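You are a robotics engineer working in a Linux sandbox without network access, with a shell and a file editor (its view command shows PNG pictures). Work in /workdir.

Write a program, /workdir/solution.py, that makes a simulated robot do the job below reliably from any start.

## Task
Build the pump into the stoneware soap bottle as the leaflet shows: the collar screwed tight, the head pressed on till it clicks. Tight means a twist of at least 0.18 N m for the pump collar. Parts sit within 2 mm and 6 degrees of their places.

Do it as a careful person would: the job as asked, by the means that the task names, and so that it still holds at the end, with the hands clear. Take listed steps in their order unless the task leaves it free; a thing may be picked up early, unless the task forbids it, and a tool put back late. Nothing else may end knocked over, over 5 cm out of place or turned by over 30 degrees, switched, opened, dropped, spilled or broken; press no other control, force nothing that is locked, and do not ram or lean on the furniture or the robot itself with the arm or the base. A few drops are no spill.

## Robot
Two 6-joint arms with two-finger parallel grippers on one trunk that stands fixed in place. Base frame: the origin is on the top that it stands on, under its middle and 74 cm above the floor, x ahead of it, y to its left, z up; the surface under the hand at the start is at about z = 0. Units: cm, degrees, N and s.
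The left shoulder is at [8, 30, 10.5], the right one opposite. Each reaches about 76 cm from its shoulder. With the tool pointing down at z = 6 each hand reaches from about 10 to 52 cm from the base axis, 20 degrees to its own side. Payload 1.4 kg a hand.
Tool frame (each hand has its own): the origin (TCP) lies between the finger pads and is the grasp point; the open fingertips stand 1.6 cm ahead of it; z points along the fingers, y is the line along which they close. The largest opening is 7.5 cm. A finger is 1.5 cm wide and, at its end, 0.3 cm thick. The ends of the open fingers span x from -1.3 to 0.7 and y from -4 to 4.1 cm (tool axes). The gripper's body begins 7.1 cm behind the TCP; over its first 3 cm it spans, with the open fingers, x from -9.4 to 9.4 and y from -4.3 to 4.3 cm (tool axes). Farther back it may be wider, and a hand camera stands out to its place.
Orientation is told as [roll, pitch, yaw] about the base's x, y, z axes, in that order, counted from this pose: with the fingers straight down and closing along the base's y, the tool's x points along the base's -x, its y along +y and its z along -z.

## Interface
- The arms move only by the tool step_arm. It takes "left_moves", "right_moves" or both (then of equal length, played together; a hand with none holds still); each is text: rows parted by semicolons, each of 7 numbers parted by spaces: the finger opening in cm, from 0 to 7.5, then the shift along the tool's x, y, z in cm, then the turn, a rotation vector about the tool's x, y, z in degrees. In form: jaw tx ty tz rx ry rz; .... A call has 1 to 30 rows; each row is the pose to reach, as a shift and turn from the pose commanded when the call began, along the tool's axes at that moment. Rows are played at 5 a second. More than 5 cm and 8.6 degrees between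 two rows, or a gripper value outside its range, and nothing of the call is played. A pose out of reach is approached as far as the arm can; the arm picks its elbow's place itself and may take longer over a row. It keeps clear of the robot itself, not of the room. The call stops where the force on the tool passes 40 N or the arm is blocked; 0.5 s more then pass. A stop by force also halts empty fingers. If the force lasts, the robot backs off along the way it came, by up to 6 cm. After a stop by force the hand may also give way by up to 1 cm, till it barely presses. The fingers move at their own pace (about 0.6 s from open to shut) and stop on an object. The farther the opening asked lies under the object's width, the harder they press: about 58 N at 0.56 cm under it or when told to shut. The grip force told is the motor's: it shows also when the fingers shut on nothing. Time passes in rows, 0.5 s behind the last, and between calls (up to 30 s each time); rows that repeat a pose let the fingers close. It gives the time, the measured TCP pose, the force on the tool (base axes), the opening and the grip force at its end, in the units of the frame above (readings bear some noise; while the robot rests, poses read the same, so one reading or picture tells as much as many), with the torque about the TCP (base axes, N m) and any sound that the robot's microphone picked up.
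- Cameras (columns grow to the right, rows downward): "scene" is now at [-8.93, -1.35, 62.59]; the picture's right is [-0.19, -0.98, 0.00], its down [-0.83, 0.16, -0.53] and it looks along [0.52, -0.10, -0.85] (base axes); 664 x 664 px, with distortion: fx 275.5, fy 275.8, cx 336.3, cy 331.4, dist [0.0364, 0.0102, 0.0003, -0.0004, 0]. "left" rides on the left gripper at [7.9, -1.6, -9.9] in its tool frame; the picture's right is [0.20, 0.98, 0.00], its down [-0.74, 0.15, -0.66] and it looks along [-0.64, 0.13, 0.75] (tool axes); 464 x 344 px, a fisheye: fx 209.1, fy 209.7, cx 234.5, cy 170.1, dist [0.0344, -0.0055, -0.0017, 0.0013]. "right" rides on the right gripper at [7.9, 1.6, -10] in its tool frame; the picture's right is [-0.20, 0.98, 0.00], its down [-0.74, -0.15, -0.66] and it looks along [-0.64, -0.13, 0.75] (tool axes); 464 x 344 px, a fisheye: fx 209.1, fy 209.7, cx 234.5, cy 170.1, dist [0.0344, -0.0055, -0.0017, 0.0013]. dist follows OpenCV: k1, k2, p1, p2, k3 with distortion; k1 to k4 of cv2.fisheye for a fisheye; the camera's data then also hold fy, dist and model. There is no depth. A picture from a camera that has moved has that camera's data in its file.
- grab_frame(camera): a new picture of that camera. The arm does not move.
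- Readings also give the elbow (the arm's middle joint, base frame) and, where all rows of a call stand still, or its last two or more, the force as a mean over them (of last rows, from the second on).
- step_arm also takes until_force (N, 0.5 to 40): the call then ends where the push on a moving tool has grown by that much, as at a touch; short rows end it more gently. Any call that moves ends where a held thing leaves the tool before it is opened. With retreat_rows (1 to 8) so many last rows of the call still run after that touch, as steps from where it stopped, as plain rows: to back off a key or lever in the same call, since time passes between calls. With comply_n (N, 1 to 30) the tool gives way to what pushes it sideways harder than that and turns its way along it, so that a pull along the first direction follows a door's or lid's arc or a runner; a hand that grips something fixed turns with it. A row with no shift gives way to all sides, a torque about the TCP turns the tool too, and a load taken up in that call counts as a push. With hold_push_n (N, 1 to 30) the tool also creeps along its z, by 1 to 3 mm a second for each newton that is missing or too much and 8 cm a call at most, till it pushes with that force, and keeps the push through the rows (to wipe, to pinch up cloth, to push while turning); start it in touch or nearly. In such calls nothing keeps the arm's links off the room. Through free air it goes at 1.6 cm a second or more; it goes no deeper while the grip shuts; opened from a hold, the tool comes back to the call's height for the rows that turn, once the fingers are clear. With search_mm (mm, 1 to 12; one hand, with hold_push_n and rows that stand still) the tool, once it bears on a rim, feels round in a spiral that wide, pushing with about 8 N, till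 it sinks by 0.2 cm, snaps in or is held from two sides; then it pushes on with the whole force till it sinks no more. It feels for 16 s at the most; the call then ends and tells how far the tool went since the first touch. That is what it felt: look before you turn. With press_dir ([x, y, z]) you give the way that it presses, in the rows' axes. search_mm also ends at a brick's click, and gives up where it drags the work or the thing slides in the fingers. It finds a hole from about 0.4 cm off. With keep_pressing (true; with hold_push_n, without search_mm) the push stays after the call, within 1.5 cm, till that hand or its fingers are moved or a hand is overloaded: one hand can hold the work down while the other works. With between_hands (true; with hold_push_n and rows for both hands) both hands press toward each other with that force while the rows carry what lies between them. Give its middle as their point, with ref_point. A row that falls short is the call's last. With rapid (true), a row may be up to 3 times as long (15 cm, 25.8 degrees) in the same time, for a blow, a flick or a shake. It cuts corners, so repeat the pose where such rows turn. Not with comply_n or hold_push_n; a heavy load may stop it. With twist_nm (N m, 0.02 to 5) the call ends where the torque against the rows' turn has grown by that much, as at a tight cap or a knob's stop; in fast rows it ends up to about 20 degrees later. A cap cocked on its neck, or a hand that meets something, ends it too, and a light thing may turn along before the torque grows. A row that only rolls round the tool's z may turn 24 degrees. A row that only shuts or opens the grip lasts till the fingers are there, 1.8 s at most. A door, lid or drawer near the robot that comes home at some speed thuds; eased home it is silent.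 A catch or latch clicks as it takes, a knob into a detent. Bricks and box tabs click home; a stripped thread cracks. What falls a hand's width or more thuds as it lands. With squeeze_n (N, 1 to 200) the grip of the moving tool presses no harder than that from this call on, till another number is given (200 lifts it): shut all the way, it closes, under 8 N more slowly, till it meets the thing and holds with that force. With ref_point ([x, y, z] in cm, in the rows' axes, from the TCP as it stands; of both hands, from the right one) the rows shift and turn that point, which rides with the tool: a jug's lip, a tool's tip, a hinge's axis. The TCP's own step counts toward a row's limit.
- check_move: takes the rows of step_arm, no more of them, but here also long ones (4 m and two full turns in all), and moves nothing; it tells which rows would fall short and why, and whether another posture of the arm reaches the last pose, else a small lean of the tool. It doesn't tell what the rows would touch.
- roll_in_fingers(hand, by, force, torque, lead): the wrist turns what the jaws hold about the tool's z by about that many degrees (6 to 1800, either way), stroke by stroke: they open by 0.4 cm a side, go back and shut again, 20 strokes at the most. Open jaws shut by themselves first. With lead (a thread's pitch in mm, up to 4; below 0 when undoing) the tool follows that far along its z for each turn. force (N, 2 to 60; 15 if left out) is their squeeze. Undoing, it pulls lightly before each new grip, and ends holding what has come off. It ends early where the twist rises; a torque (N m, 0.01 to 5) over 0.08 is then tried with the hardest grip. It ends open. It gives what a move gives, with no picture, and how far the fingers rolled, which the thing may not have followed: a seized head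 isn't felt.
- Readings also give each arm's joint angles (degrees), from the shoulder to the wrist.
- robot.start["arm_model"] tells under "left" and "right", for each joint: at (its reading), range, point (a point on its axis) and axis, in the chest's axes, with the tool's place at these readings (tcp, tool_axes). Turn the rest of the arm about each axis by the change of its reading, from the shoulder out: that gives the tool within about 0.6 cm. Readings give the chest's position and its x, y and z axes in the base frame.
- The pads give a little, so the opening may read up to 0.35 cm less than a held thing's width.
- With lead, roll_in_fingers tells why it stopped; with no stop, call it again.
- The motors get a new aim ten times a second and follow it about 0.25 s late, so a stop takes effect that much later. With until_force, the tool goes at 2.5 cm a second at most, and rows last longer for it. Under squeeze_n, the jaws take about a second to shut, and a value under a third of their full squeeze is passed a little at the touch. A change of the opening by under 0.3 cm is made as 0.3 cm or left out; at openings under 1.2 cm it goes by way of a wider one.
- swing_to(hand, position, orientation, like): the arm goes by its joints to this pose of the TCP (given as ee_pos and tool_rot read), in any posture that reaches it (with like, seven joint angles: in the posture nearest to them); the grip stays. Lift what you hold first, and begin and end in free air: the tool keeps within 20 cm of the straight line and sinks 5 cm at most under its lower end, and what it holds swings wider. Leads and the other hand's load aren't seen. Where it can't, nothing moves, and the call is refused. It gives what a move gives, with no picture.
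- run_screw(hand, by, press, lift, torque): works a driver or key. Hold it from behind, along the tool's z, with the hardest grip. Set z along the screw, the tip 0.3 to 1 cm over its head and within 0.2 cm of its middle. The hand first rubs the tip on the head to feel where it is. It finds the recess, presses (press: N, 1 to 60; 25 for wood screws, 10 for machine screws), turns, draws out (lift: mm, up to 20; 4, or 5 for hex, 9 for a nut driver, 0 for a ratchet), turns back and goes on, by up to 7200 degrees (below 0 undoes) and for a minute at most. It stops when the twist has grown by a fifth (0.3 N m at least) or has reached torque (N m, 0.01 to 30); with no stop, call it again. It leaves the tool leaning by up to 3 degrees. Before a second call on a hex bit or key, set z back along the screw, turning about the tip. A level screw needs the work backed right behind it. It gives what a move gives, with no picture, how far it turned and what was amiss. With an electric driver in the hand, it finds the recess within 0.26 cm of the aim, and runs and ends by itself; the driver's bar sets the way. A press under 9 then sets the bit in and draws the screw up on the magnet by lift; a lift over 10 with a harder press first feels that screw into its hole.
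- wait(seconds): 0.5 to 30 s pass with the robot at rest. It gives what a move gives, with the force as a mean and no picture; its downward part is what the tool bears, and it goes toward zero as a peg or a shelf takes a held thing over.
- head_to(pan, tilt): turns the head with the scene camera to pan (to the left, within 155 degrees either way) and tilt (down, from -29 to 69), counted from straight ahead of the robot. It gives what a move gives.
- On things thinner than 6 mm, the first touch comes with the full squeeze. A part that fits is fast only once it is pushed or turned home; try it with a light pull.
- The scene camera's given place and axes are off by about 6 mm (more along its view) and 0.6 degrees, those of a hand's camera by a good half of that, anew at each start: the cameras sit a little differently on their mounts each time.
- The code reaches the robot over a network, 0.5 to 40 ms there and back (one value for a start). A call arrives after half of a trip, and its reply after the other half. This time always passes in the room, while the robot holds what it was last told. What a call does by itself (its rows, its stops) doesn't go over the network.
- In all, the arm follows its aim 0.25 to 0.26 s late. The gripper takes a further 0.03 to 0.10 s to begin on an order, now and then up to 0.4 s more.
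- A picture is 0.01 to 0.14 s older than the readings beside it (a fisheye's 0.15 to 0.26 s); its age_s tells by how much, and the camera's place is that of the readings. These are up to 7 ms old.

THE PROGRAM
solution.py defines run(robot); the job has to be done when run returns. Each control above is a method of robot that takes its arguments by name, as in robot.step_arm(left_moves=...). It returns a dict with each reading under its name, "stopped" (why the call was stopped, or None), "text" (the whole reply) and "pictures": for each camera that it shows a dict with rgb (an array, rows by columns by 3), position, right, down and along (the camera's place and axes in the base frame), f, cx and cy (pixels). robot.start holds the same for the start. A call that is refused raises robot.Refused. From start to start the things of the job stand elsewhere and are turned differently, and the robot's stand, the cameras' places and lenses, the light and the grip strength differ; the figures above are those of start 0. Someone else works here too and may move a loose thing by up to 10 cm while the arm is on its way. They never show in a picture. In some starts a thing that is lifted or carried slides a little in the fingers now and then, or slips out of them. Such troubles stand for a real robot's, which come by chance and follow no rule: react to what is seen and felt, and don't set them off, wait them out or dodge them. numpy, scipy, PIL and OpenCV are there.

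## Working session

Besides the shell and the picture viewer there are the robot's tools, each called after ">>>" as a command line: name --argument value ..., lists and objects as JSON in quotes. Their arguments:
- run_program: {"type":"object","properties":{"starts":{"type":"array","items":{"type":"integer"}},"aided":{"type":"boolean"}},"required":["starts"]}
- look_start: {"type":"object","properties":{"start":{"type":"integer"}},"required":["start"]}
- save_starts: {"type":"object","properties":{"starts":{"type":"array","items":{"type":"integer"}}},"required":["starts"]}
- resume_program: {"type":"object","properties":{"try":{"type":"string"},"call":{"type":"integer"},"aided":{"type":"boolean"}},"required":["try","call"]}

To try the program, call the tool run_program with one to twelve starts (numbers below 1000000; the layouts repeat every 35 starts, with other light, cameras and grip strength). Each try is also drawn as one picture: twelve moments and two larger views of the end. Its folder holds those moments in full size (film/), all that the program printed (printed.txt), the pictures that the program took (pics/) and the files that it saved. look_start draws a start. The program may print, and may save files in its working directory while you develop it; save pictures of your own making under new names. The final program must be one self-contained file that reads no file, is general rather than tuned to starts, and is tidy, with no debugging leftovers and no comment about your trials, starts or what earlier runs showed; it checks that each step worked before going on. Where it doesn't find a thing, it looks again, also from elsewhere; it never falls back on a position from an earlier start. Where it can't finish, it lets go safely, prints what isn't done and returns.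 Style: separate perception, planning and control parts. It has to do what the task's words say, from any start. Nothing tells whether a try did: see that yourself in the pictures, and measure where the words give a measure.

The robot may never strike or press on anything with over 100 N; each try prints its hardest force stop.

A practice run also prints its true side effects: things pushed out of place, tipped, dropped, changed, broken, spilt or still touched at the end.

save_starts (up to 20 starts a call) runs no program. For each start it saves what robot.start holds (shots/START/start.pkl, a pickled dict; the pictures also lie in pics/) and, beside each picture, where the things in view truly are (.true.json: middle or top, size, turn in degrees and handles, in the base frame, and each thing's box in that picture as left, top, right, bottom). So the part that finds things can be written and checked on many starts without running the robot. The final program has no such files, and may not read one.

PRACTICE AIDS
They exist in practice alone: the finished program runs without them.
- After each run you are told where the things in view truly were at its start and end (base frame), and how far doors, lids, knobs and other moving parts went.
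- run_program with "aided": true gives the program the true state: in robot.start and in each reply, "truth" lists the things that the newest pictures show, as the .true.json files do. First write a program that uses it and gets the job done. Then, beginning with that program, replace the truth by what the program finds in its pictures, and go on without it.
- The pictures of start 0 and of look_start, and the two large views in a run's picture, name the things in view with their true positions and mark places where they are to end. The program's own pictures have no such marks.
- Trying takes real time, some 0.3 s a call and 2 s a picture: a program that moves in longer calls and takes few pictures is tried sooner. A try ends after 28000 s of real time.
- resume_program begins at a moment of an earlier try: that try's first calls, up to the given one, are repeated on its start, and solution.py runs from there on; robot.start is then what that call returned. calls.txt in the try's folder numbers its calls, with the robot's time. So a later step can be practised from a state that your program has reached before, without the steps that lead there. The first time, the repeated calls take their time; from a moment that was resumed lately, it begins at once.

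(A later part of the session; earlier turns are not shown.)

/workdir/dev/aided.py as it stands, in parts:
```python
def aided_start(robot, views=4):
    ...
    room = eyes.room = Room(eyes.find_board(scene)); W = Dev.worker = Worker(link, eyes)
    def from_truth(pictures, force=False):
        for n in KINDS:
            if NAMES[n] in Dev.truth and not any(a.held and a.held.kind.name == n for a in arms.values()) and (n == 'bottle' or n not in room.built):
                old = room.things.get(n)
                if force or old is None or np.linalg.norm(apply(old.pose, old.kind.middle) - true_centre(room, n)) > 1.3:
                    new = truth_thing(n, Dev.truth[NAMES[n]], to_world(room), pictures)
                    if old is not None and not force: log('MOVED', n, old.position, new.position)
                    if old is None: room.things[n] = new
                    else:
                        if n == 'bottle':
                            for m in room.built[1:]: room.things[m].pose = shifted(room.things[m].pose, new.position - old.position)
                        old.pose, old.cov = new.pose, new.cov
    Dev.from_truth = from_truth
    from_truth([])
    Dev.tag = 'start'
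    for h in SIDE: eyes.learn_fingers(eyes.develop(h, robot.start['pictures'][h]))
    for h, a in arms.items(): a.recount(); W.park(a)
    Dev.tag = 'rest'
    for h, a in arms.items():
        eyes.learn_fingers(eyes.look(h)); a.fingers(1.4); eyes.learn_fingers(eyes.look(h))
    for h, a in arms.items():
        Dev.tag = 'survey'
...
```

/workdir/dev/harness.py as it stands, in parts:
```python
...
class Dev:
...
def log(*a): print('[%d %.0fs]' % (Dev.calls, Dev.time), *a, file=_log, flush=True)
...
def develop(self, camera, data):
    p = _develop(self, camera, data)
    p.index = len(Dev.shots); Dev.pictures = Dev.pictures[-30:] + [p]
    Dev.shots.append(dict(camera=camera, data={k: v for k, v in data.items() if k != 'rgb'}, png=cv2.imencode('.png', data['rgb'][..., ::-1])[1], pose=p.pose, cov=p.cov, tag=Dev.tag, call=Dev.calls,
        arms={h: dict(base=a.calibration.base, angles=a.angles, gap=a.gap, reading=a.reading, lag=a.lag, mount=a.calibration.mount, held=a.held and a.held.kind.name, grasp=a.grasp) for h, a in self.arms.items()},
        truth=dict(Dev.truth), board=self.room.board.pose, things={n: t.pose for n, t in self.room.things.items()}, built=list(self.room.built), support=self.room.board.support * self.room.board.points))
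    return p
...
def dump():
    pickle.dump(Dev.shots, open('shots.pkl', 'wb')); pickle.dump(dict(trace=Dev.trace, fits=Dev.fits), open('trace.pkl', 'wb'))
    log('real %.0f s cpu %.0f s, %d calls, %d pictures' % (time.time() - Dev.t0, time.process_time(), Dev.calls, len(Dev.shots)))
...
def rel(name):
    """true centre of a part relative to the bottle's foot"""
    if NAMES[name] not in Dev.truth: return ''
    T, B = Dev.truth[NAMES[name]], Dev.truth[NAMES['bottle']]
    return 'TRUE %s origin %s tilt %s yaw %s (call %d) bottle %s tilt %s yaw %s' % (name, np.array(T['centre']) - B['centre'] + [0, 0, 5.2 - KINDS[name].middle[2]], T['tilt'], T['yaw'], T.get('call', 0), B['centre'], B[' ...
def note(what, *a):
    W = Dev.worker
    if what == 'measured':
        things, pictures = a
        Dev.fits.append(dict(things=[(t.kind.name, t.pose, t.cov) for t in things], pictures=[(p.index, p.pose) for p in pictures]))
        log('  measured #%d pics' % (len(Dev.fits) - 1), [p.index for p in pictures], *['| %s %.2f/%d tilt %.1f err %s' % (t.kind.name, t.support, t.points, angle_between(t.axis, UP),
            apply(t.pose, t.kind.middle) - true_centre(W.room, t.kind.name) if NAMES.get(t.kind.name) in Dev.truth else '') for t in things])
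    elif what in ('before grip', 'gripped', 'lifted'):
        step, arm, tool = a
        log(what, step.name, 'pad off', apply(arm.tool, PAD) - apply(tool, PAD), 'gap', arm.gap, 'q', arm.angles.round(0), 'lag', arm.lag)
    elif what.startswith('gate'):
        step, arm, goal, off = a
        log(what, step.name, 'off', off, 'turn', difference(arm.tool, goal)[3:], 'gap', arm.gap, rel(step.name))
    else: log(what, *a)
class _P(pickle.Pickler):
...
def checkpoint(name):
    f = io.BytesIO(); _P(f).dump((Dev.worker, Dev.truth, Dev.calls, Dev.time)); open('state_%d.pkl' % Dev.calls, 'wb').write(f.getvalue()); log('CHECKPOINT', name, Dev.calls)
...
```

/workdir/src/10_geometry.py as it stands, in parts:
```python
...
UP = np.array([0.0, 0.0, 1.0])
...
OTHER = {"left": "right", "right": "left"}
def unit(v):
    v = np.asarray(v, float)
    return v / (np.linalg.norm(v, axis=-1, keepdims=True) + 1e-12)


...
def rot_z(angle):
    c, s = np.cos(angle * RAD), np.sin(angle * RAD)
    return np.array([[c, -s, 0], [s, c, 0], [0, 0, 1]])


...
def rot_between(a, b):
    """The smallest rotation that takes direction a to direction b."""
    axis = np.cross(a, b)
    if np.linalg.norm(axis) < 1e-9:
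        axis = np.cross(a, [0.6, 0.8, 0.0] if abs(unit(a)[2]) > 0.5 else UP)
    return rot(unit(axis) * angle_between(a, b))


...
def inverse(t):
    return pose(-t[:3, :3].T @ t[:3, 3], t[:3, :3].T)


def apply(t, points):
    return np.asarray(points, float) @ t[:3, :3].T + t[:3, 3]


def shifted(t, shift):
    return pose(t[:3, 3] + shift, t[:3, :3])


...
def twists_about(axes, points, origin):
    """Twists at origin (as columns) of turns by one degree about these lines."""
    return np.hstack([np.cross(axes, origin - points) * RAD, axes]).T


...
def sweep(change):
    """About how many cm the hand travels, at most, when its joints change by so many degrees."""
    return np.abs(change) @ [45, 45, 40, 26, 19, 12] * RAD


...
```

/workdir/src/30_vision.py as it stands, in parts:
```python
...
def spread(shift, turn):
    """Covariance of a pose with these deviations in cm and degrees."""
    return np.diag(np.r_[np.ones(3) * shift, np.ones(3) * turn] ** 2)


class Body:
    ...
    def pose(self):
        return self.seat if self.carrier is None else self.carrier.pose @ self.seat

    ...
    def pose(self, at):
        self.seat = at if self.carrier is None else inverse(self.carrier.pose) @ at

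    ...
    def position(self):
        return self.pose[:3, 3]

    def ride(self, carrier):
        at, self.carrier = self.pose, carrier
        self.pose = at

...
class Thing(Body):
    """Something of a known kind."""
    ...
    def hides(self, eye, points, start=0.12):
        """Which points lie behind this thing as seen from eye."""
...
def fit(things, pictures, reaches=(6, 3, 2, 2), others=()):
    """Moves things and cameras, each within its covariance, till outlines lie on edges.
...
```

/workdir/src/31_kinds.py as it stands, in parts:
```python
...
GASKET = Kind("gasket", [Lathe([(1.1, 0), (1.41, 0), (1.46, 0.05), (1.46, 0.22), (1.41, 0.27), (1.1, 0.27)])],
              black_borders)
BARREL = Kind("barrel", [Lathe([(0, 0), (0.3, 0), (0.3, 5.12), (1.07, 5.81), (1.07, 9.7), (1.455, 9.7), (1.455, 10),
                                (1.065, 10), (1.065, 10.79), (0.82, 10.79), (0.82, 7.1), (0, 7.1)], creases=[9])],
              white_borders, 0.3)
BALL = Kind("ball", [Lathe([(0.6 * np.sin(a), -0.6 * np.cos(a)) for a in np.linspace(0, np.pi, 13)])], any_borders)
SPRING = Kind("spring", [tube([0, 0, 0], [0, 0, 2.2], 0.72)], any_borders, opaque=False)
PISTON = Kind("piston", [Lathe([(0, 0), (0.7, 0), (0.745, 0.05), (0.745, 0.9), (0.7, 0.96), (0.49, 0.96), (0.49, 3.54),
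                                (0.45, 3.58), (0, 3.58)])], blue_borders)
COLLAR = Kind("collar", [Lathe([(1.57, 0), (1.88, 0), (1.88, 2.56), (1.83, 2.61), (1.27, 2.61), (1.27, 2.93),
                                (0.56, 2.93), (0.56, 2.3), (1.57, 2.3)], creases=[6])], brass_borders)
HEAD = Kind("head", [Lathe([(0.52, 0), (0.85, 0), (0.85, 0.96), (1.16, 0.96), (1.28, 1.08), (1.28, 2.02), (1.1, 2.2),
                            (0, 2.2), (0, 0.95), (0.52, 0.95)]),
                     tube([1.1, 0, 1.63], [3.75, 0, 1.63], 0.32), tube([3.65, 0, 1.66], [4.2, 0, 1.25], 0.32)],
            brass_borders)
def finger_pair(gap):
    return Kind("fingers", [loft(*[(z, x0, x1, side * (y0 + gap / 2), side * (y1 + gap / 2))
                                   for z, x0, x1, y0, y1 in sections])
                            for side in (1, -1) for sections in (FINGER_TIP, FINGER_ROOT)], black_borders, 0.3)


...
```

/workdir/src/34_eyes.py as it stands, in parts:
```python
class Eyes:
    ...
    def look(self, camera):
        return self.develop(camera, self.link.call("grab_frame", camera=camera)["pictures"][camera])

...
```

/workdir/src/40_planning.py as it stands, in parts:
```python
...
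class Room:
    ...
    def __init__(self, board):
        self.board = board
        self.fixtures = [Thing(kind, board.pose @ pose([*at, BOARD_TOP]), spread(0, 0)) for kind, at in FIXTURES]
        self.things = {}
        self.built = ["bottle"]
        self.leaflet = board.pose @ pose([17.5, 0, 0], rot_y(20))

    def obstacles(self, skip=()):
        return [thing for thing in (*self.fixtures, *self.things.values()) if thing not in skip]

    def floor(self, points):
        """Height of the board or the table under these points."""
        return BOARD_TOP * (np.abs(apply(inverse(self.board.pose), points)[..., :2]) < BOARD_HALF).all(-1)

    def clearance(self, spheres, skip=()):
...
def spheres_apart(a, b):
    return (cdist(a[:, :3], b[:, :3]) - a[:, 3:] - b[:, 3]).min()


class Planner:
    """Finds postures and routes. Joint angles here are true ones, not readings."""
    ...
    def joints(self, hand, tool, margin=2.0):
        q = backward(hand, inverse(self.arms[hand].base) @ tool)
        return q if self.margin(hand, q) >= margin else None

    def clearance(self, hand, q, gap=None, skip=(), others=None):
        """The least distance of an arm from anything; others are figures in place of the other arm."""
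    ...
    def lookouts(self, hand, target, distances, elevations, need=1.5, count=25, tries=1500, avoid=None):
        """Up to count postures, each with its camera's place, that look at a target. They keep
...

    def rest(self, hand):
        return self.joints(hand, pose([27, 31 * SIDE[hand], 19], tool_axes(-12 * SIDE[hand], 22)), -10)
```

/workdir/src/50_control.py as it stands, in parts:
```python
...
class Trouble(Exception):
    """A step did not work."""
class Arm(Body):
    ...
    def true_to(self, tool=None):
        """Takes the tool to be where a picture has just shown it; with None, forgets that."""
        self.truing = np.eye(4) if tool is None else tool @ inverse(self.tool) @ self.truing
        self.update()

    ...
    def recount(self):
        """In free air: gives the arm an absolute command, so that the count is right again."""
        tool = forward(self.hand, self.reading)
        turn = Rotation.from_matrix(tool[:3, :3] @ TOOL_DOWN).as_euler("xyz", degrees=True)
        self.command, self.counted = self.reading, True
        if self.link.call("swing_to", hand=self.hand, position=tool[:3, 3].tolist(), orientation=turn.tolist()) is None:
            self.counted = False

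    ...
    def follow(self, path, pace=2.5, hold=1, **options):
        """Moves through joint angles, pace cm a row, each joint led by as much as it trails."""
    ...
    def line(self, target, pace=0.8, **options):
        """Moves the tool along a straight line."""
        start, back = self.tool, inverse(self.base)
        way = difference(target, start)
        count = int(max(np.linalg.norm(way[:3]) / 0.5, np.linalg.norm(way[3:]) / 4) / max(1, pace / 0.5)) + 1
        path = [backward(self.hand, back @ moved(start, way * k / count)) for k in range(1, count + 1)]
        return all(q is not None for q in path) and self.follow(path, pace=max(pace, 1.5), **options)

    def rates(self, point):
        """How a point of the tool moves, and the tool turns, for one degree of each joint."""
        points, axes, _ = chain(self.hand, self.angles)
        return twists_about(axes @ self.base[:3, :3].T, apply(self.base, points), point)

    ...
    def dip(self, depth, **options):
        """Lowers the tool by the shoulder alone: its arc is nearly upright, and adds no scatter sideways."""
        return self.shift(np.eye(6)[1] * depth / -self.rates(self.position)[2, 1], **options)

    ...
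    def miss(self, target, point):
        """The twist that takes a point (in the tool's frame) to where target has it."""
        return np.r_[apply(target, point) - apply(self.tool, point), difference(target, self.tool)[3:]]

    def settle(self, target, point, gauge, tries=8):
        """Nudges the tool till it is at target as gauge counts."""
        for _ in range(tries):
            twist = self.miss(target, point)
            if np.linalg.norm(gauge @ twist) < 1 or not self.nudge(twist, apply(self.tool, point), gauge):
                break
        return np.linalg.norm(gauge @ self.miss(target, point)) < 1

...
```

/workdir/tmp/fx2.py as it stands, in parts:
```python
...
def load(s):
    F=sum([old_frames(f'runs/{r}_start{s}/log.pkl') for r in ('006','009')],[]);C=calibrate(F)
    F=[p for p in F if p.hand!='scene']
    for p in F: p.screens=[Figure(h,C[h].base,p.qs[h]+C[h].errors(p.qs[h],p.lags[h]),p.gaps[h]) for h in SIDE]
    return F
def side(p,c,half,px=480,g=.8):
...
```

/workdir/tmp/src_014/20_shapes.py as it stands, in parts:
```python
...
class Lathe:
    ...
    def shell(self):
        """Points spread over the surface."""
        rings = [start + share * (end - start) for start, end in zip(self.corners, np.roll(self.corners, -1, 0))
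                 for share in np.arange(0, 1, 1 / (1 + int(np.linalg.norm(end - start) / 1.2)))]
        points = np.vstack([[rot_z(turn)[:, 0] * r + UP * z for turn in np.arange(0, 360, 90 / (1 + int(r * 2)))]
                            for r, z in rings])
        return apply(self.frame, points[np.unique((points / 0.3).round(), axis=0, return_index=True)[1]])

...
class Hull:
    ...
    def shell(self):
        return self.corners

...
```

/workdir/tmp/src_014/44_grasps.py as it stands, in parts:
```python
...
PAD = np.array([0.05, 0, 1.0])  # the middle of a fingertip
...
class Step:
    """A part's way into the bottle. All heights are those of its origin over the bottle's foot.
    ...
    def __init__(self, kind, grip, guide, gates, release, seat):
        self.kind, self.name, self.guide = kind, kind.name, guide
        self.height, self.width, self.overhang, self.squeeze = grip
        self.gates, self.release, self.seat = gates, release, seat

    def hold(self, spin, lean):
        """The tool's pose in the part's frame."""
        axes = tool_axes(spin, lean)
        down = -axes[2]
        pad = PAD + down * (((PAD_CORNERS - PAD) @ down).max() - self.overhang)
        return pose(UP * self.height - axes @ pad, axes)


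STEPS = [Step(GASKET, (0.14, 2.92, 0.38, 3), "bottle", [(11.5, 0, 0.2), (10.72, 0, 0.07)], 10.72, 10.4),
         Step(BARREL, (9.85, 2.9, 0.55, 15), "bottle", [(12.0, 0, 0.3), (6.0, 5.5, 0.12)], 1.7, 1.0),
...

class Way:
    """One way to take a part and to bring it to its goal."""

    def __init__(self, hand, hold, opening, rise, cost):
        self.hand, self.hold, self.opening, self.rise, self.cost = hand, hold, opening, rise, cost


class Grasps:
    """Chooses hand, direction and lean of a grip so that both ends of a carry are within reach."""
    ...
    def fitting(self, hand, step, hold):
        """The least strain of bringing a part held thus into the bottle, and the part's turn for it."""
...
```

View /workdir/tmp/v.png

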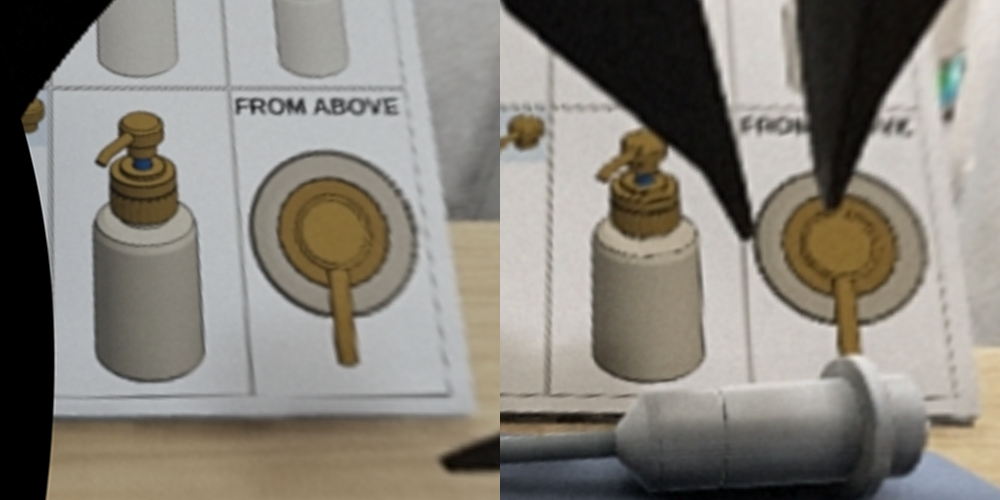

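```bash
cd /workdir; cat >> src/34_eyes.py <<'E'

    def measure(self, thing, pictures, doubt, reaches=(6, 3, 2, 2)):
        thing.cov = doubt
        self._fit([thing], pictures, reaches)

    def _fit(self, things, pictures, reaches):
        fit(things, pictures, reaches, self.room.obstacles(things))
        for picture in pictures:
            if picture.camera in self.arms:
                arm = self.arms[picture.camera]
                arm.true_to(picture.pose @ inverse(arm.calibration.mount))
        note("measured", things, pictures)

    def assembly(self, doubt=0.12):
        """The bottle and the built parts that show, set up for a fit."""
        things, built = self.room.things, self.room.built
        bottle = things["bottle"]
        if not self.room.steadied:
            bottle.pose = pose([*bottle.position[:2], self.room.floor(bottle.position)])
        bottle.cov = spread([doubt, doubt, 0.01], np.array([0.1, 0.1, 0]) * (5 if self.room.steadied else 1))
        shown = [bottle]
        for name in built[1:]:
            part = things[name]
            if part.kind not in (BALL, SPRING) and (part.kind not in (GASKET, BARREL) or "collar" not in built):
                part.seat, part.cov = part.home, part.play
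                shown.append(part)
        return shown

    def sight(self, arm, pictures, grip, unsure=False):
        """Measures a held part, gripped at this point of it, against the fingers and the bottle.
        A part that has slid in the fingers is found by a second, wider fit."""
        held, own = arm.held, next(picture for picture in pictures if picture.camera == arm.hand)
        for picture in pictures:
            picture.screens = [self.arms[OTHER[arm.hand]].standing]
        bodies = [*pictures, *[self.room.things[name] for name in self.room.built], held]
        before = [(body.seat, body.cov) for body in bodies]
        fingers = Thing(finger_pair(arm.gap), arm.tool)
        fingers.ride(own)
        mount, best = fingers.seat, None
        for shift, turn, reaches in (([0.25, 0.03, 0.25], [1.5, 5, 1], (20, 5, 2, 2)),
                                     ([0.04, 0.03, 0.04], [0.7, 1, 0.5], (10, 3, 2, 2)))[::1 if unsure else -1]:
            for body, (seat, cov) in zip(bodies, before):
                body.seat, body.cov = seat, cov
            fingers.seat, fingers.cov = mount, spread(0.03, 0.1)
            held.carrier, held.seat = fingers, shifted(held.seat, [0, -apply(held.seat, grip)[1], 0])
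            lever = np.hstack([np.eye(6, 3), twists_about(np.eye(3), apply(held.pose, [grip]), held.position)])
            lever = lever @ np.kron(np.eye(2), fingers.pose[:3, :3])
            held.cov = lever @ spread(shift, turn) @ lever.T
            things = [*self.assembly(), fingers] + [held] * (held.kind is not BALL)
            fit(things, sorted(pictures, key=lambda picture: picture is own), reaches, self.room.obstacles(things))
            support = things[-1].support
            if best is None or support > best[0] + 0.08:
                best = support, fingers.pose, [(body.seat, body.cov) for body in bodies], things[0].support
            if support > 0.6:
                break
        for body, (seat, cov) in zip(bodies, best[2]):
            body.seat, body.cov = seat, cov
        held.carrier, held.support, things[0].support = arm, best[0], best[3]
        arm.true_to(best[1])
        note("measured", [thing for thing in things if thing is not fingers], pictures)
E
python3 - <<'E'
s=open('src/40_planning.py').read()
s=s.replace("""        self.built = ["bottle"]
""","""        self.built, self.steadied = ["bottle"], False
""")
s=s.replace('''    def rest(self, hand):''','''    def view(self, hand, q, points, screens=()):
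        """Which points the camera of a hand in this posture would show."""
        figure = self.arms[hand].figure(q)
        camera = figure.tool @ self.arms[hand].calibration.mount
        rays = unit(apply(inverse(camera), points))
        seen = (np.abs(rays[:, 1]) < 0.66) & (rays[:, 2] > 0.55)
        for screen in (figure, *screens):
            seen &= ~screen.hides(camera[:3, 3], points)
        return seen

    def post(self, hand, mouth, tall, figures):
        """A posture from which a hand watches, from the side, how the other one (in these figures)
        brings a part that tall to the mouth; or None."""
        worker = self.arms[OTHER[hand]]
        ring = mouth + np.array([rot_z(turn)[:, 0] * 0.9 + UP * z for turn in range(0, 360, 45)
                                 for z in (-0.5, 0, 0.6, 0.6 * tall)])
        own = unit(((figures[-1].tool @ worker.calibration.mount)[:3, 3] - mouth) * [1, 1, 0])

        def worth(spot):
            q, eye = spot
            sight = unit(eye - mouth)
            return ((0.2 + abs(np.cross(own, sight)[2])) * (1 - sight[2] ** 2) / max(11, np.linalg.norm(eye - mouth))
                    * self.view(hand, q, ring, figures[-1:]).mean() ** 3 / (1 + sweep(q - self.arms[hand].angles) / 400))

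        spots = self.lookouts(hand, mouth + UP * tall / 4, (9 + tall / 2, 15 + tall / 2), (10, 45), 2.2, 30, 2500, figures)
        spots += self.lookouts(hand, mouth + UP * tall / 4, (15, 26), (10, 60), 2.2, 31 - len(spots), 1500, figures)
        return max(spots, key=worth)[0] if spots else None

    def rest(self, hand):''')
open('src/40_planning.py','w').write(s)

s=open('src/44_grasps.py').read()
a=s.index('STEPS = [');b=s.index('class Way')
s=s[:a]+'''HOVER = 0.42  # the last gate is this far over the rim
STEPS = [Step(GASKET, (0.14, 2.92, 0.38, 3), "bottle", [(11.6, 0, 0.3), (10.74, 0, 0.08)], 10.74, 10.43),
         Step(BARREL, (9.85, 2.9, 0.55, 15), "bottle", [(12.2, 0, 0.4), (5.5, 5.5, 0.12), (3.8, 6.6, 0.12)], 2.0, 1.0),
         Step(BALL, (0, 1.2, 0.4, 6), "barrel", [(13.4, 0, 0.4), (12.5, 0, 0.15)], 12.5, 7.6),
         Step(SPRING, (1.7, 1.45, 0.55, 4), "barrel", [(13.1, 0, 0.3), (11.79 + HOVER, 0, 0.06)], 11.0, 8.3),
         Step(PISTON, (3.0, 0.98, 0.8, 10), "barrel", [(13.1, 0, 0.3), (11.79 + HOVER, 0, 0.05)], 10.7, 10.5),
         Step(COLLAR, (1.7, 3.76, 0.85, 20), "piston", [(15.2, 0, 0.35), (11.8 + HOVER, 2.3, 0.05)], 10.7, 10.2),
         Step(HEAD, (1.6, 2.56, 0.6, 15), "piston", [(15.4, 0, 0.3), (14.08 + HOVER, 0, 0.05)], 13.5, 13.0)]


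'''+s[b:]
s=s.replace("""        self.gates, self.release, self.seat = gates, release, seat
""","""        self.gates, self.release, self.seat = gates, release, seat
        self.grip = UP * self.height
""")
open('src/44_grasps.py','w').write(s)
E
cat > src/60_work.py <<'E'


def note(*words):
    pass


class Worker:
    """Moves the arms about, looks at things, takes parts and puts them in."""

    def __init__(self, link, eyes):
        self.link, self.arms, self.eyes, self.room = link, link.arms, eyes, eyes.room
        self.things = self.room.things
        self.planner = Planner(self.room, self.arms)
        self.grasps = Grasps(self.planner)
        self.watcher = None

    def travel(self, arm, goal):
        other = self.arms[OTHER[arm.hand]]
        for need in (2.0, 2.0, 1.2, 0.6):
            if not arm.counted:
                arm.recount()
            route = self.planner.route(arm.hand, goal, need) if self.planner.clearance(arm.hand, goal) > 0.3 else None
            if route and arm.follow(route, pace=3.5, hold=2):
                return
            note("no way", arm.hand, need, route is None, self.planner.clearance(arm.hand, goal),
                 self.planner.clearance(arm.hand, arm.angles))
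            if route is None and other.held is None and not self.room.steadied:
                self.park(other)
        raise Trouble(f"the {arm.hand} arm finds no way")

    def park(self, arm):
        rest = self.planner.rest(arm.hand)
        if np.abs(arm.angles - rest).max() > 3:
            route = self.planner.route(arm.hand, rest) or self.planner.route(arm.hand, rest, 0.8)
            if route:
                arm.follow(route, pace=3.5)

    def make_room(self, hand, tools, gap):
        """Parks the other arm if it is near any of these poses."""
        other = self.arms[OTHER[hand]]
        figures = [self.arms[hand].figure(self.planner.joints(hand, tool, -9), gap) for tool in tools]
        if min(spheres_apart(figure.spheres, other.standing.spheres) for figure in figures) < 6:
            self.park(other)

    def examine(self, arm, thing):
        """A close look at a loose part from above."""
        middle = apply(thing.pose, thing.kind.middle)
        spots = self.planner.lookouts(arm.hand, middle, (12, 17), (45, 80), 2.0, 12)
        spots = [spot for spot in spots if not any(other.hides(spot[1], middle[None]).any()
                                                   for other in self.room.obstacles([thing]))]
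        if spots:
            self.travel(arm, min(spots, key=lambda spot: sweep(spot[0] - arm.angles))[0])
            picture = self.eyes.look(arm.hand)
            if thing.kind is not BALL:
                self.eyes.measure(thing, [picture], spread([0.15, 0.15, 0.04], 1.5))

    def take(self, step, way):
        arm, thing = self.arms[way.hand], self.things[step.name]
        self.make_room(way.hand, [thing.pose @ way.hold], way.opening)
        self.examine(arm, thing)
        arm.fingers(way.opening, 200)
        self.travel(arm, self.planner.joints(arm.hand, shifted(thing.pose @ way.hold, UP * way.rise), 0))
        picture = self.eyes.look(arm.hand)
        if thing.kind is not BALL:
            self.eyes.measure(thing, [picture], thing.cov + spread(0.04, 0.3), (4, 3, 2))
        tool = thing.pose @ way.hold
        arm.line(shifted(tool, UP * 0.35))
        arm.settle(tool, PAD, np.diag(1 / np.array([0.11, 0.11, 0.1, 2, 2, 2])))
        note("before grip", step, arm, tool)
        arm.fingers(0, step.squeeze, 8)
        note("gripped", step, arm, tool)
        thing.ride(arm)
        arm.held = thing
        arm.line(shifted(arm.tool, UP * (way.rise + 1)))
        note("lifted", step, arm, tool)
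        if abs(arm.gap - step.width) > 0.6:
            raise Trouble(f"the {step.name} is not in the fingers")
        return arm

    def mouth(self, step):
        guide = self.things[step.guide]
        return apply(guide.pose, UP * guide.kind.shell[:, 2].max())

    def goal(self, arm, step, height, spin=None):
        """The tool's pose that has the held part in line with its guide, at this height."""
        bottle, mouth = self.things["bottle"], self.mouth(step)
        turn = rot_between(arm.held.axis, bottle.axis) @ arm.held.pose[:3, :3] if spin is None else rot_z(spin)
        return pose(mouth + bottle.axis * (height - (mouth - bottle.position) @ bottle.axis), turn) @ inverse(arm.held.seat)

    def height(self, thing):
        return apply(inverse(self.things["bottle"].pose), thing.position)[2]

    def post(self, arm, step, spin):
        """Sends the other hand to where its camera sees the part go in from the side."""
        other = self.arms[OTHER[arm.hand]]
        heights = step.gates[0][0] + 2, step.release, step.gates[-1][0]
        figures = [arm.figure(self.planner.joints(arm.hand, self.goal(arm, step, z, spin), -9)) for z in heights]
        goal = self.planner.post(other.hand, self.mouth(step), 2 * step.kind.radius, figures)
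        self.watcher = None if goal is None else other
        if goal is None:
            self.park(other)
        else:
            if self.planner.clearance(other.hand, goal) < 2:
                self.park(arm)
            self.travel(other, goal)

    def pictures(self, arm):
        return [self.eyes.look(each.hand) for each in (self.watcher, arm) if each]

    def sight(self, arm, step, unsure=False):
        self.eyes.sight(arm, self.pictures(arm), step.grip, unsure)

    def line_up(self, arm, step, gate, hover=0.0, aim=(0, 0, 0), unsure=False):
        """Brings the held part into a gate. With hover, a dip by that much will centre it."""
        height, centre, tolerance = gate
        for attempt in range(7):
            self.sight(arm, step, unsure and not attempt)
            point = apply(arm.held.seat, UP * centre)
            arc = arm.rates(apply(arm.tool, point))[:, 1]
            goal = shifted(self.goal(arm, step, height - hover), arc[:3] * hover / arc[2] + aim)
            gauge = arm.gauge(tolerance, max(0.16, 1.5 * tolerance), 2.0)
            note("gate", step, arm, goal, -arm.miss(goal, point)[:3])
            if np.linalg.norm(gauge @ arm.miss(goal, point)) < 1 + attempt / 10:
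                return
            arm.settle(goal, point, gauge / 0.9, 5)

    def enter(self, arm, step):
        """Dips the part over a tight rim. Where it rests on the rim instead, it is lifted and aimed anew."""
        gate = step.gates[-1]
        rim = gate[0] - HOVER
        for attempt in range(10):
            aim = rot_z(137.5 * attempt)[:, 0] * 0.045 * np.sqrt(max(0, attempt - 1))
            self.line_up(arm, step, gate, HOVER, aim)
            before = arm.position[2]
            arm.dip(self.height(arm.held) - rim + 0.55)
            self.sight(arm, step)
            note("dipped", step, arm, before - arm.position[2], self.height(arm.held) - rim)
            if self.height(arm.held) < rim - 0.25:
                return
            arm.dip(self.height(arm.held) - gate[0])
        raise Trouble(f"the {step.name} does not go in")

    def bring(self, arm, step):
        strain, spin = self.grasps.fitting(arm.hand, step, inverse(arm.held.seat))
        if strain == np.inf:
            raise Trouble(f"the {step.name} is held too awkwardly")
        self.post(arm, step, spin)
        if self.watcher:
            self.eyes._fit(self.eyes.assembly(0.25), [self.eyes.look(self.watcher.hand)], (12, 3, 2))
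        self.travel(arm, self.planner.joints(arm.hand, self.goal(arm, step, step.gates[0][0] + 1.5, spin), 0))
        tight = step.kind in (SPRING, PISTON, COLLAR, HEAD)
        for gate in step.gates:
            arm.line(self.goal(arm, step, gate[0] + 0.1))
            if tight and gate is step.gates[-1]:
                self.enter(arm, step)
            else:
                self.line_up(arm, step, gate, unsure=gate is step.gates[0])

    def lower(self, arm, step):
        depth = self.height(arm.held) - step.release
        if depth > 0.25:
            arm.dip(depth)

    def let_go(self, arm, step):
        thing, arm.held = arm.held, None
        bottle = self.things["bottle"]
        thing.ride(bottle)
        thing.home = thing.seat = pose(UP * step.seat, rot_between(thing.seat[:3, 2], UP) @ thing.seat[:3, :3])
        thing.play = spread([0.05, 0.05, 0.04], [0.3, 0.3, 0])
        arm.fingers(step.width + 1, rows=4)
        arm.line(shifted(arm.tool, UP * 3.5))
        self.room.built.append(step.name)
E
python3 - <<'E'
s=open('dev/harness.py').read()
s=s.replace("grasp=a.grasp)","grasp=a.held and a.held.seat)").replace("base=a.calibration.base,","base=a.base,")
s=s.replace("""    else: log(what, *a)""","""    elif what == 'dipped':
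        step, arm, *rest = a
        log(what, step.name, np.array(rest), 'lag', arm.lag, rel(step.name))
    else: log(what, *a)""")
open('dev/harness.py','w').write(s)
s=open('dev/aided.py').read()
s=s.replace("""                        if n == 'bottle':
                            for m in room.built[1:]: room.things[m].pose = shifted(room.things[m].pose, new.position - old.position)
""","")
a=s.index("    def from_truth");b=s.index("    Dev.from_truth")
body=''.join(l[4:]+'\n' for l in s[a:b].splitlines()).replace("force=False):\n","force=False):\n    room, arms = Dev.worker.room, Dev.worker.arms\n")
s=body+s[:a]+s[b:].replace("    Dev.from_truth = from_truth\n","")
open('dev/aided.py','w').write(s)
E
cat > dev/s2.py <<'E'
def run(robot):
  try:
    W = aided_start(robot, 3); checkpoint('surveyed')
    for step in STEPS[:6]:
        Dev.tag = step.name; W.eyes.look('scene'); from_truth(Dev.pictures)
        ways = W.grasps.ways(step, W.things[step.name])
        if not ways: log('no way', step.name); break
        w = ways[0]; log('WAY', step.name, w.hand, w.cost, np.degrees(np.arctan2(-w.hold[2, 0], -w.hold[2, 2])))
        arm = W.take(step, w); W.eyes.look('scene'); from_truth(Dev.pictures); checkpoint('taken ' + step.name)
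        W.bring(arm, step); checkpoint('brought ' + step.name)
        W.lower(arm, step); W.sight(arm, step); log('down', arm.held.position - W.things['bottle'].position, arm.lag, rel(step.name))
        W.let_go(arm, step)
        P = W.pictures(arm); T = W.eyes.assembly(); part = W.things[step.name]
        if step.name in ('piston', 'collar'): part.cov = spread([.05, .05, .25], [3, 3, 0])
        W.eyes._fit(T, P, (12, 4, 2, 2))
        if step.name in ('piston', 'collar'): part.home = part.seat; part.play = spread(.02, .3)
        log('DONE', part.seat[:3, 3], rel(step.name), '||', rel('gasket')); checkpoint('done ' + step.name)
  except Exception: log(traceback.format_exc()); print('failed')
  finally: dump()
E
sh dev/build.sh dev/harness.py dev/truth.py dev/aided.py dev/s2.py; cat tmp/g1.py | head -30; python3 - <<'E'
import json
for i in range(35):
    T={}
    for c in('left','right','scene'):
        for t in json.load(open(f'/workdir/shots/{i}/pics/000_{c}.true.json'))['things']:T[t['name']]=t
    print(i,' '.join('%s(%.0f,%.0f|%d)'%(n.split()[-1][:3],*T[n]['centre'][:2],T[n]['tilt']) if n in T else n.split()[-1][:3]+'?' for n in['stoneware bottle','pump barrel','pump spring','pump piston','pump collar','pump head']))
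E
```

```text
import sys; sys.path.insert(0,'/workdir/dev')
from core import *
exec(open('/workdir/dev/truth.py').read())
for r in ['013_start2','013_start3','013_start15','013_start19','013_start33','012_start0']:
    P=shots(r);L=FakeLink(P[0]);room=Room(P[0].board);pl=Planner(room,L.arms);G=Grasps(pl)
    for n in KINDS: room.things[n]=truth_thing(n,(P[0].truth.get(NAMES[n]) or P[-1].truth[NAMES[n]]),to_world(P[0]),P)
    for st in STEPS:
        t=time.time();W=G.ways(st,room.things[st.name]);th=room.things[st.name]
        def d(w):
            q=pl.joints(w.hand,th.pose@w.hold);return '%s %.1f lean %.0f open %.1f'%(w.hand,w.cost,np.degrees(np.arctan2(-w.hold[2,0],-w.hold[2,2])),w.opening),q.round(0)
        print(r,st.name,th.position,th.axis,len(W),'%.1fs'%(time.time()-t),*(d(W[0]) if W else ()))
        th.pose=pose(room.things['bottle'].position+UP*st.seat);room.built.append(st.name)
0 bot(41,6|0) bar(44,18|84) spr(46,13|0) pis(26,-1|0) col(37,-20|22) hea(42,-10|0)
1 bot(30,3|0) bar(22,19|84) spr(38,17|0) pis(22,-1|0) col(26,-22|0) hea(14,10|0)
2 bot(36,0|0) bar(43,17|91) spr(25,9|0) pis(35,-14|0) col(50,6|90) hea(27,-26|0)
3 bot(30,-14|0) bar(20,8|91) spr(40,3|0) pis(27,2|0) col(12,-2|21) hea(46,-10|180)
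4 bot(38,-3|0) bar(43,-11|84) spr(29,16|0) pis(31,-7|0) col(27,-19|0) hea(44,8|0)
5 bot(30,5|0) bar(17,-9|84) spr(37,-2|0) pis(27,13|0) col(40,-11|0) hea(42,6|0)
6 bot(40,4|0) bar(34,-20|91) spr(37,15|0) pis(30,-10|0) col(28,15|0) hea(26,-24|0)
7 bot(38,11|0) bar(46,-7|84) spr(18,12|0) pis(33,17|0) col(33,24|0) hea(21,20|0)
8 bot(34,-3|0) bar(32,14|84) spr(26,19|0) pis(27,-14|0) col(21,14|0) hea(41,-14|0)
9 bot(35,-6|0) bar(27,-24|84) spr(17,4|0) pis(26,2|0) col(20,-7|0) hea(35,-30|0)
10 bot(34,-3|0) bar(43,6|84) spr(22,-9|0) pis(34,-10|0) col(28,9|0) hea(42,-28|0)
11 bot(36,-7|0) bar(14,-1|84) spr(16,9|0) pis(26,-16|0) col(14,2|0) hea(20,-7|0)
12 bot(29,-8|0) bar(44,-6|90) spr(15,-3|0) pis(34,-16|0) col(17,5|0) hea(26,7|0)
13 bot(34,3|0) bar(43,17|84) spr(40,24|0) pis(38,16|0) col(17,5|28) hea(44,-8|0)
14 bot(41,12|0) bar(41,-4|84) spr(20,0|0) pis(28,7|0) col(45,-7|0) hea(21,-11|0)
15 bot(34,2|0) bar(42,-6|84) spr(16,13|90) pis(34,17|0) col(22,-15|21) hea(22,24|0)
16 bot(41,-4|0) bar(28,12|84) spr(48,-16|0) pis(37,8|0) col(23,-23|90) hea(43,12|0)
17 bot(37,4|0) bar(18,4|90) spr(43,-2|0) pis(30,-5|0) col(44,-11|0) hea(22,-8|0)
18 bot(38,-5|0) bar(46,-25|84) spr(29,7|0) pis(30,-19|0) col(21,-18|0) hea(33,-28|7)
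19 bot(35,4|0) bar(40,-2|84) spr(37,25|0) pis(29,1|0) col(44,12|0) hea(20,26|6)
20 bot(40,8|0) bar(27,20|84) spr(23,-8|0) pis(30,2|0) col(26,-19|0) hea(32,-9|0)
21 bot(36,-5|0) bar(44,-7|84) spr(45,0|0) pis(32,8|0) col(45,-16|0) hea(16,-16|32)
22 bot(31,8|0) bar(40,-3|84) spr(43,-7|0) pis(22,2|0) col(42,-13|0) hea(33,-20|180)
23 bot(41,10|0) bar(44,-6|84) spr(20,16|0) pis(29,0|0) col(42,-19|90) hea(34,-14|0)
24 bot(37,3|0) bar(12,-4|84) spr(34,16|0) pis(33,-11|0) col(26,-26|90) hea(44,-6|0)
25 bot(35,4|0) bar(26,3|84) spr(44,-0|0) pis(39,12|0) col(47,8|0) hea(36,-17|0)
26 bot(36,4|0) bar(39,12|84) spr(41,1|0) pis(30,-6|0) col(15,-10|0) hea(18,-0|0)
27 bot(38,-11|0) bar(20,-4|91) spr(41,-2|0) pis(32,-10|0) col(21,7|0) hea(30,-27|0)
28 bot(38,4|0) bar(25,26|90) spr(17,17|0) pis(31,-1|0) col(46,11|0) hea(39,-9|0)
29 bot(39,4|0) bar(42,18|84) spr(43,12|0) pis(31,-0|0) col(32,-7|0) hea(21,9|0)
30 bot(38,-6|0) bar(21,2|93) spr(30,11|0) pis(32,-3|0) col(46,-5|0) hea(22,-17|0)
31 bot(40,-8|0) bar(26,18|91) spr(42,18|0) pis(34,-10|0) col(20,-8|0) hea(14,-19|180)
32 bot(31,-8|0) bar(24,10|84) spr(13,2|0) pis(25,-8|0) col(42,-7|0) hea(30,-21|0)
33 bot(35,3|0) bar(26,19|91) spr(16,9|0) pis(32,10|0) col(38,-18|0) hea(19,-23|68)
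34 bot(36,2|0) bar(17,18|84) spr(17,-4|0) pis(24,9|0) col(13,3|27) hea(40,-12|0)
```

>>> run_program --starts '[8,20]' --aided true

```text
start 8: the program ran to its end; ended at 702 s after 510 calls; force stops 0; side effects: none; picture: runs/016_start8/film.png
truly, at the start (base frame, cm): stoneware bottle middle [34.4, -3.1, 6.4], turned -141.0 degrees; neck gasket middle [22.5, 4.5, 2.3], turned -90.0 degrees; pump barrel middle [32.2, 14.2, 2.2], turned -43.0 degrees; valve ball middle [22.0, -11.0, 2.9], turned -90.0 degrees; pump spring middle [25.8, 19.3, 1.1], turned -46.0 degrees; pump piston middle [26.9, -13.5, 3.0], turned -60.0 degrees; pump collar middle [20.8, 14.1, 2.7], turned 156.0 degrees; pump head middle [40.8, -14.4, 2.3], turned -121.0 degrees; salts carton middle [49.5, 55.5, 1.0], turned -175.0 degrees; soap pump leaflet middle [58.7, 3.9, 13.3], turned -96.0 degrees; blue work board middle [28.0, -3.0, 2.4], turned -90.0 degrees; nail brush middle [61.0, 55.5, 1.1], turned 170.0 degrees; lavender soap middle [49.0, 63.5, 1.1], turned 175.0 degrees; balm tin middle [60.5, 63.5, 1.0], turned 90.0 degrees; gift box leaflet middle [30.1, 70.0, 13.3], turned 90.0 degrees
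truly, at the end (base frame, cm): stoneware bottle middle [34.4, -3.1, 6.4], turned -141.0 degrees; pump piston middle [34.4, -3.1, 13.5], turned -122.0 degrees; pump collar middle [34.4, -3.1, 12.8], turned 115.0 degrees; pump head middle [40.8, -14.4, 2.3], turned -121.0 degrees; blue work board middle [28.0, -3.0, 2.4], turned -90.0 degrees; soap pump leaflet middle [58.7, 3.9, 13.3], turned -96.0 degrees

start 20: the program ran to its end; ended at 692 s after 498 calls; force stops 0; side effects: none; picture: runs/016_start20/film.png
truly, at the start (base frame, cm): stoneware bottle middle [39.5, 7.6, 6.4], turned 45.0 degrees; neck gasket middle [28.4, 10.9, 2.3], turned -93.0 degrees; pump barrel middle [27.0, 19.5, 2.2], turned -9.0 degrees; valve ball middle [27.1, -4.6, 2.9], turned -93.0 degrees; pump spring middle [22.8, -7.5, 2.3], turned 8.0 degrees; pump piston middle [30.0, 1.8, 3.0], turned 144.0 degrees; pump collar middle [26.5, -19.0, 1.5], turned 53.0 degrees; pump head middle [31.7, -9.2, 2.3], turned 157.0 degrees; blue work board middle [33.5, 3.1, 2.4], turned -93.0 degrees; soap pump leaflet middle [63.7, 7.4, 13.3], turned -95.0 degrees; salts carton middle [54.5, 60.5, 1.0], turned -175.0 degrees; nail brush middle [66.0, 60.5, 1.1], turned 170.0 degrees; lavender soap middle [54.0, 68.5, 1.1], turned 175.0 degrees
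truly, at the end (base frame, cm): stoneware bottle middle [39.5, 7.6, 6.4], turned 45.0 degrees; neck gasket middle [29.0, 19.9, 1.4], turned -156.0 degrees; pump piston middle [39.5, 7.6, 13.2], turned 91.0 degrees; pump collar middle [39.5, 7.6, 12.8], turned 81.0 degrees; pump head middle [31.7, -9.2, 2.3], turned 157.0 degrees; blue work board middle [33.5, 3.1, 2.4], turned -93.0 degrees; soap pump leaflet middle [63.7, 7.4, 13.3], turned -95.0 degrees
```

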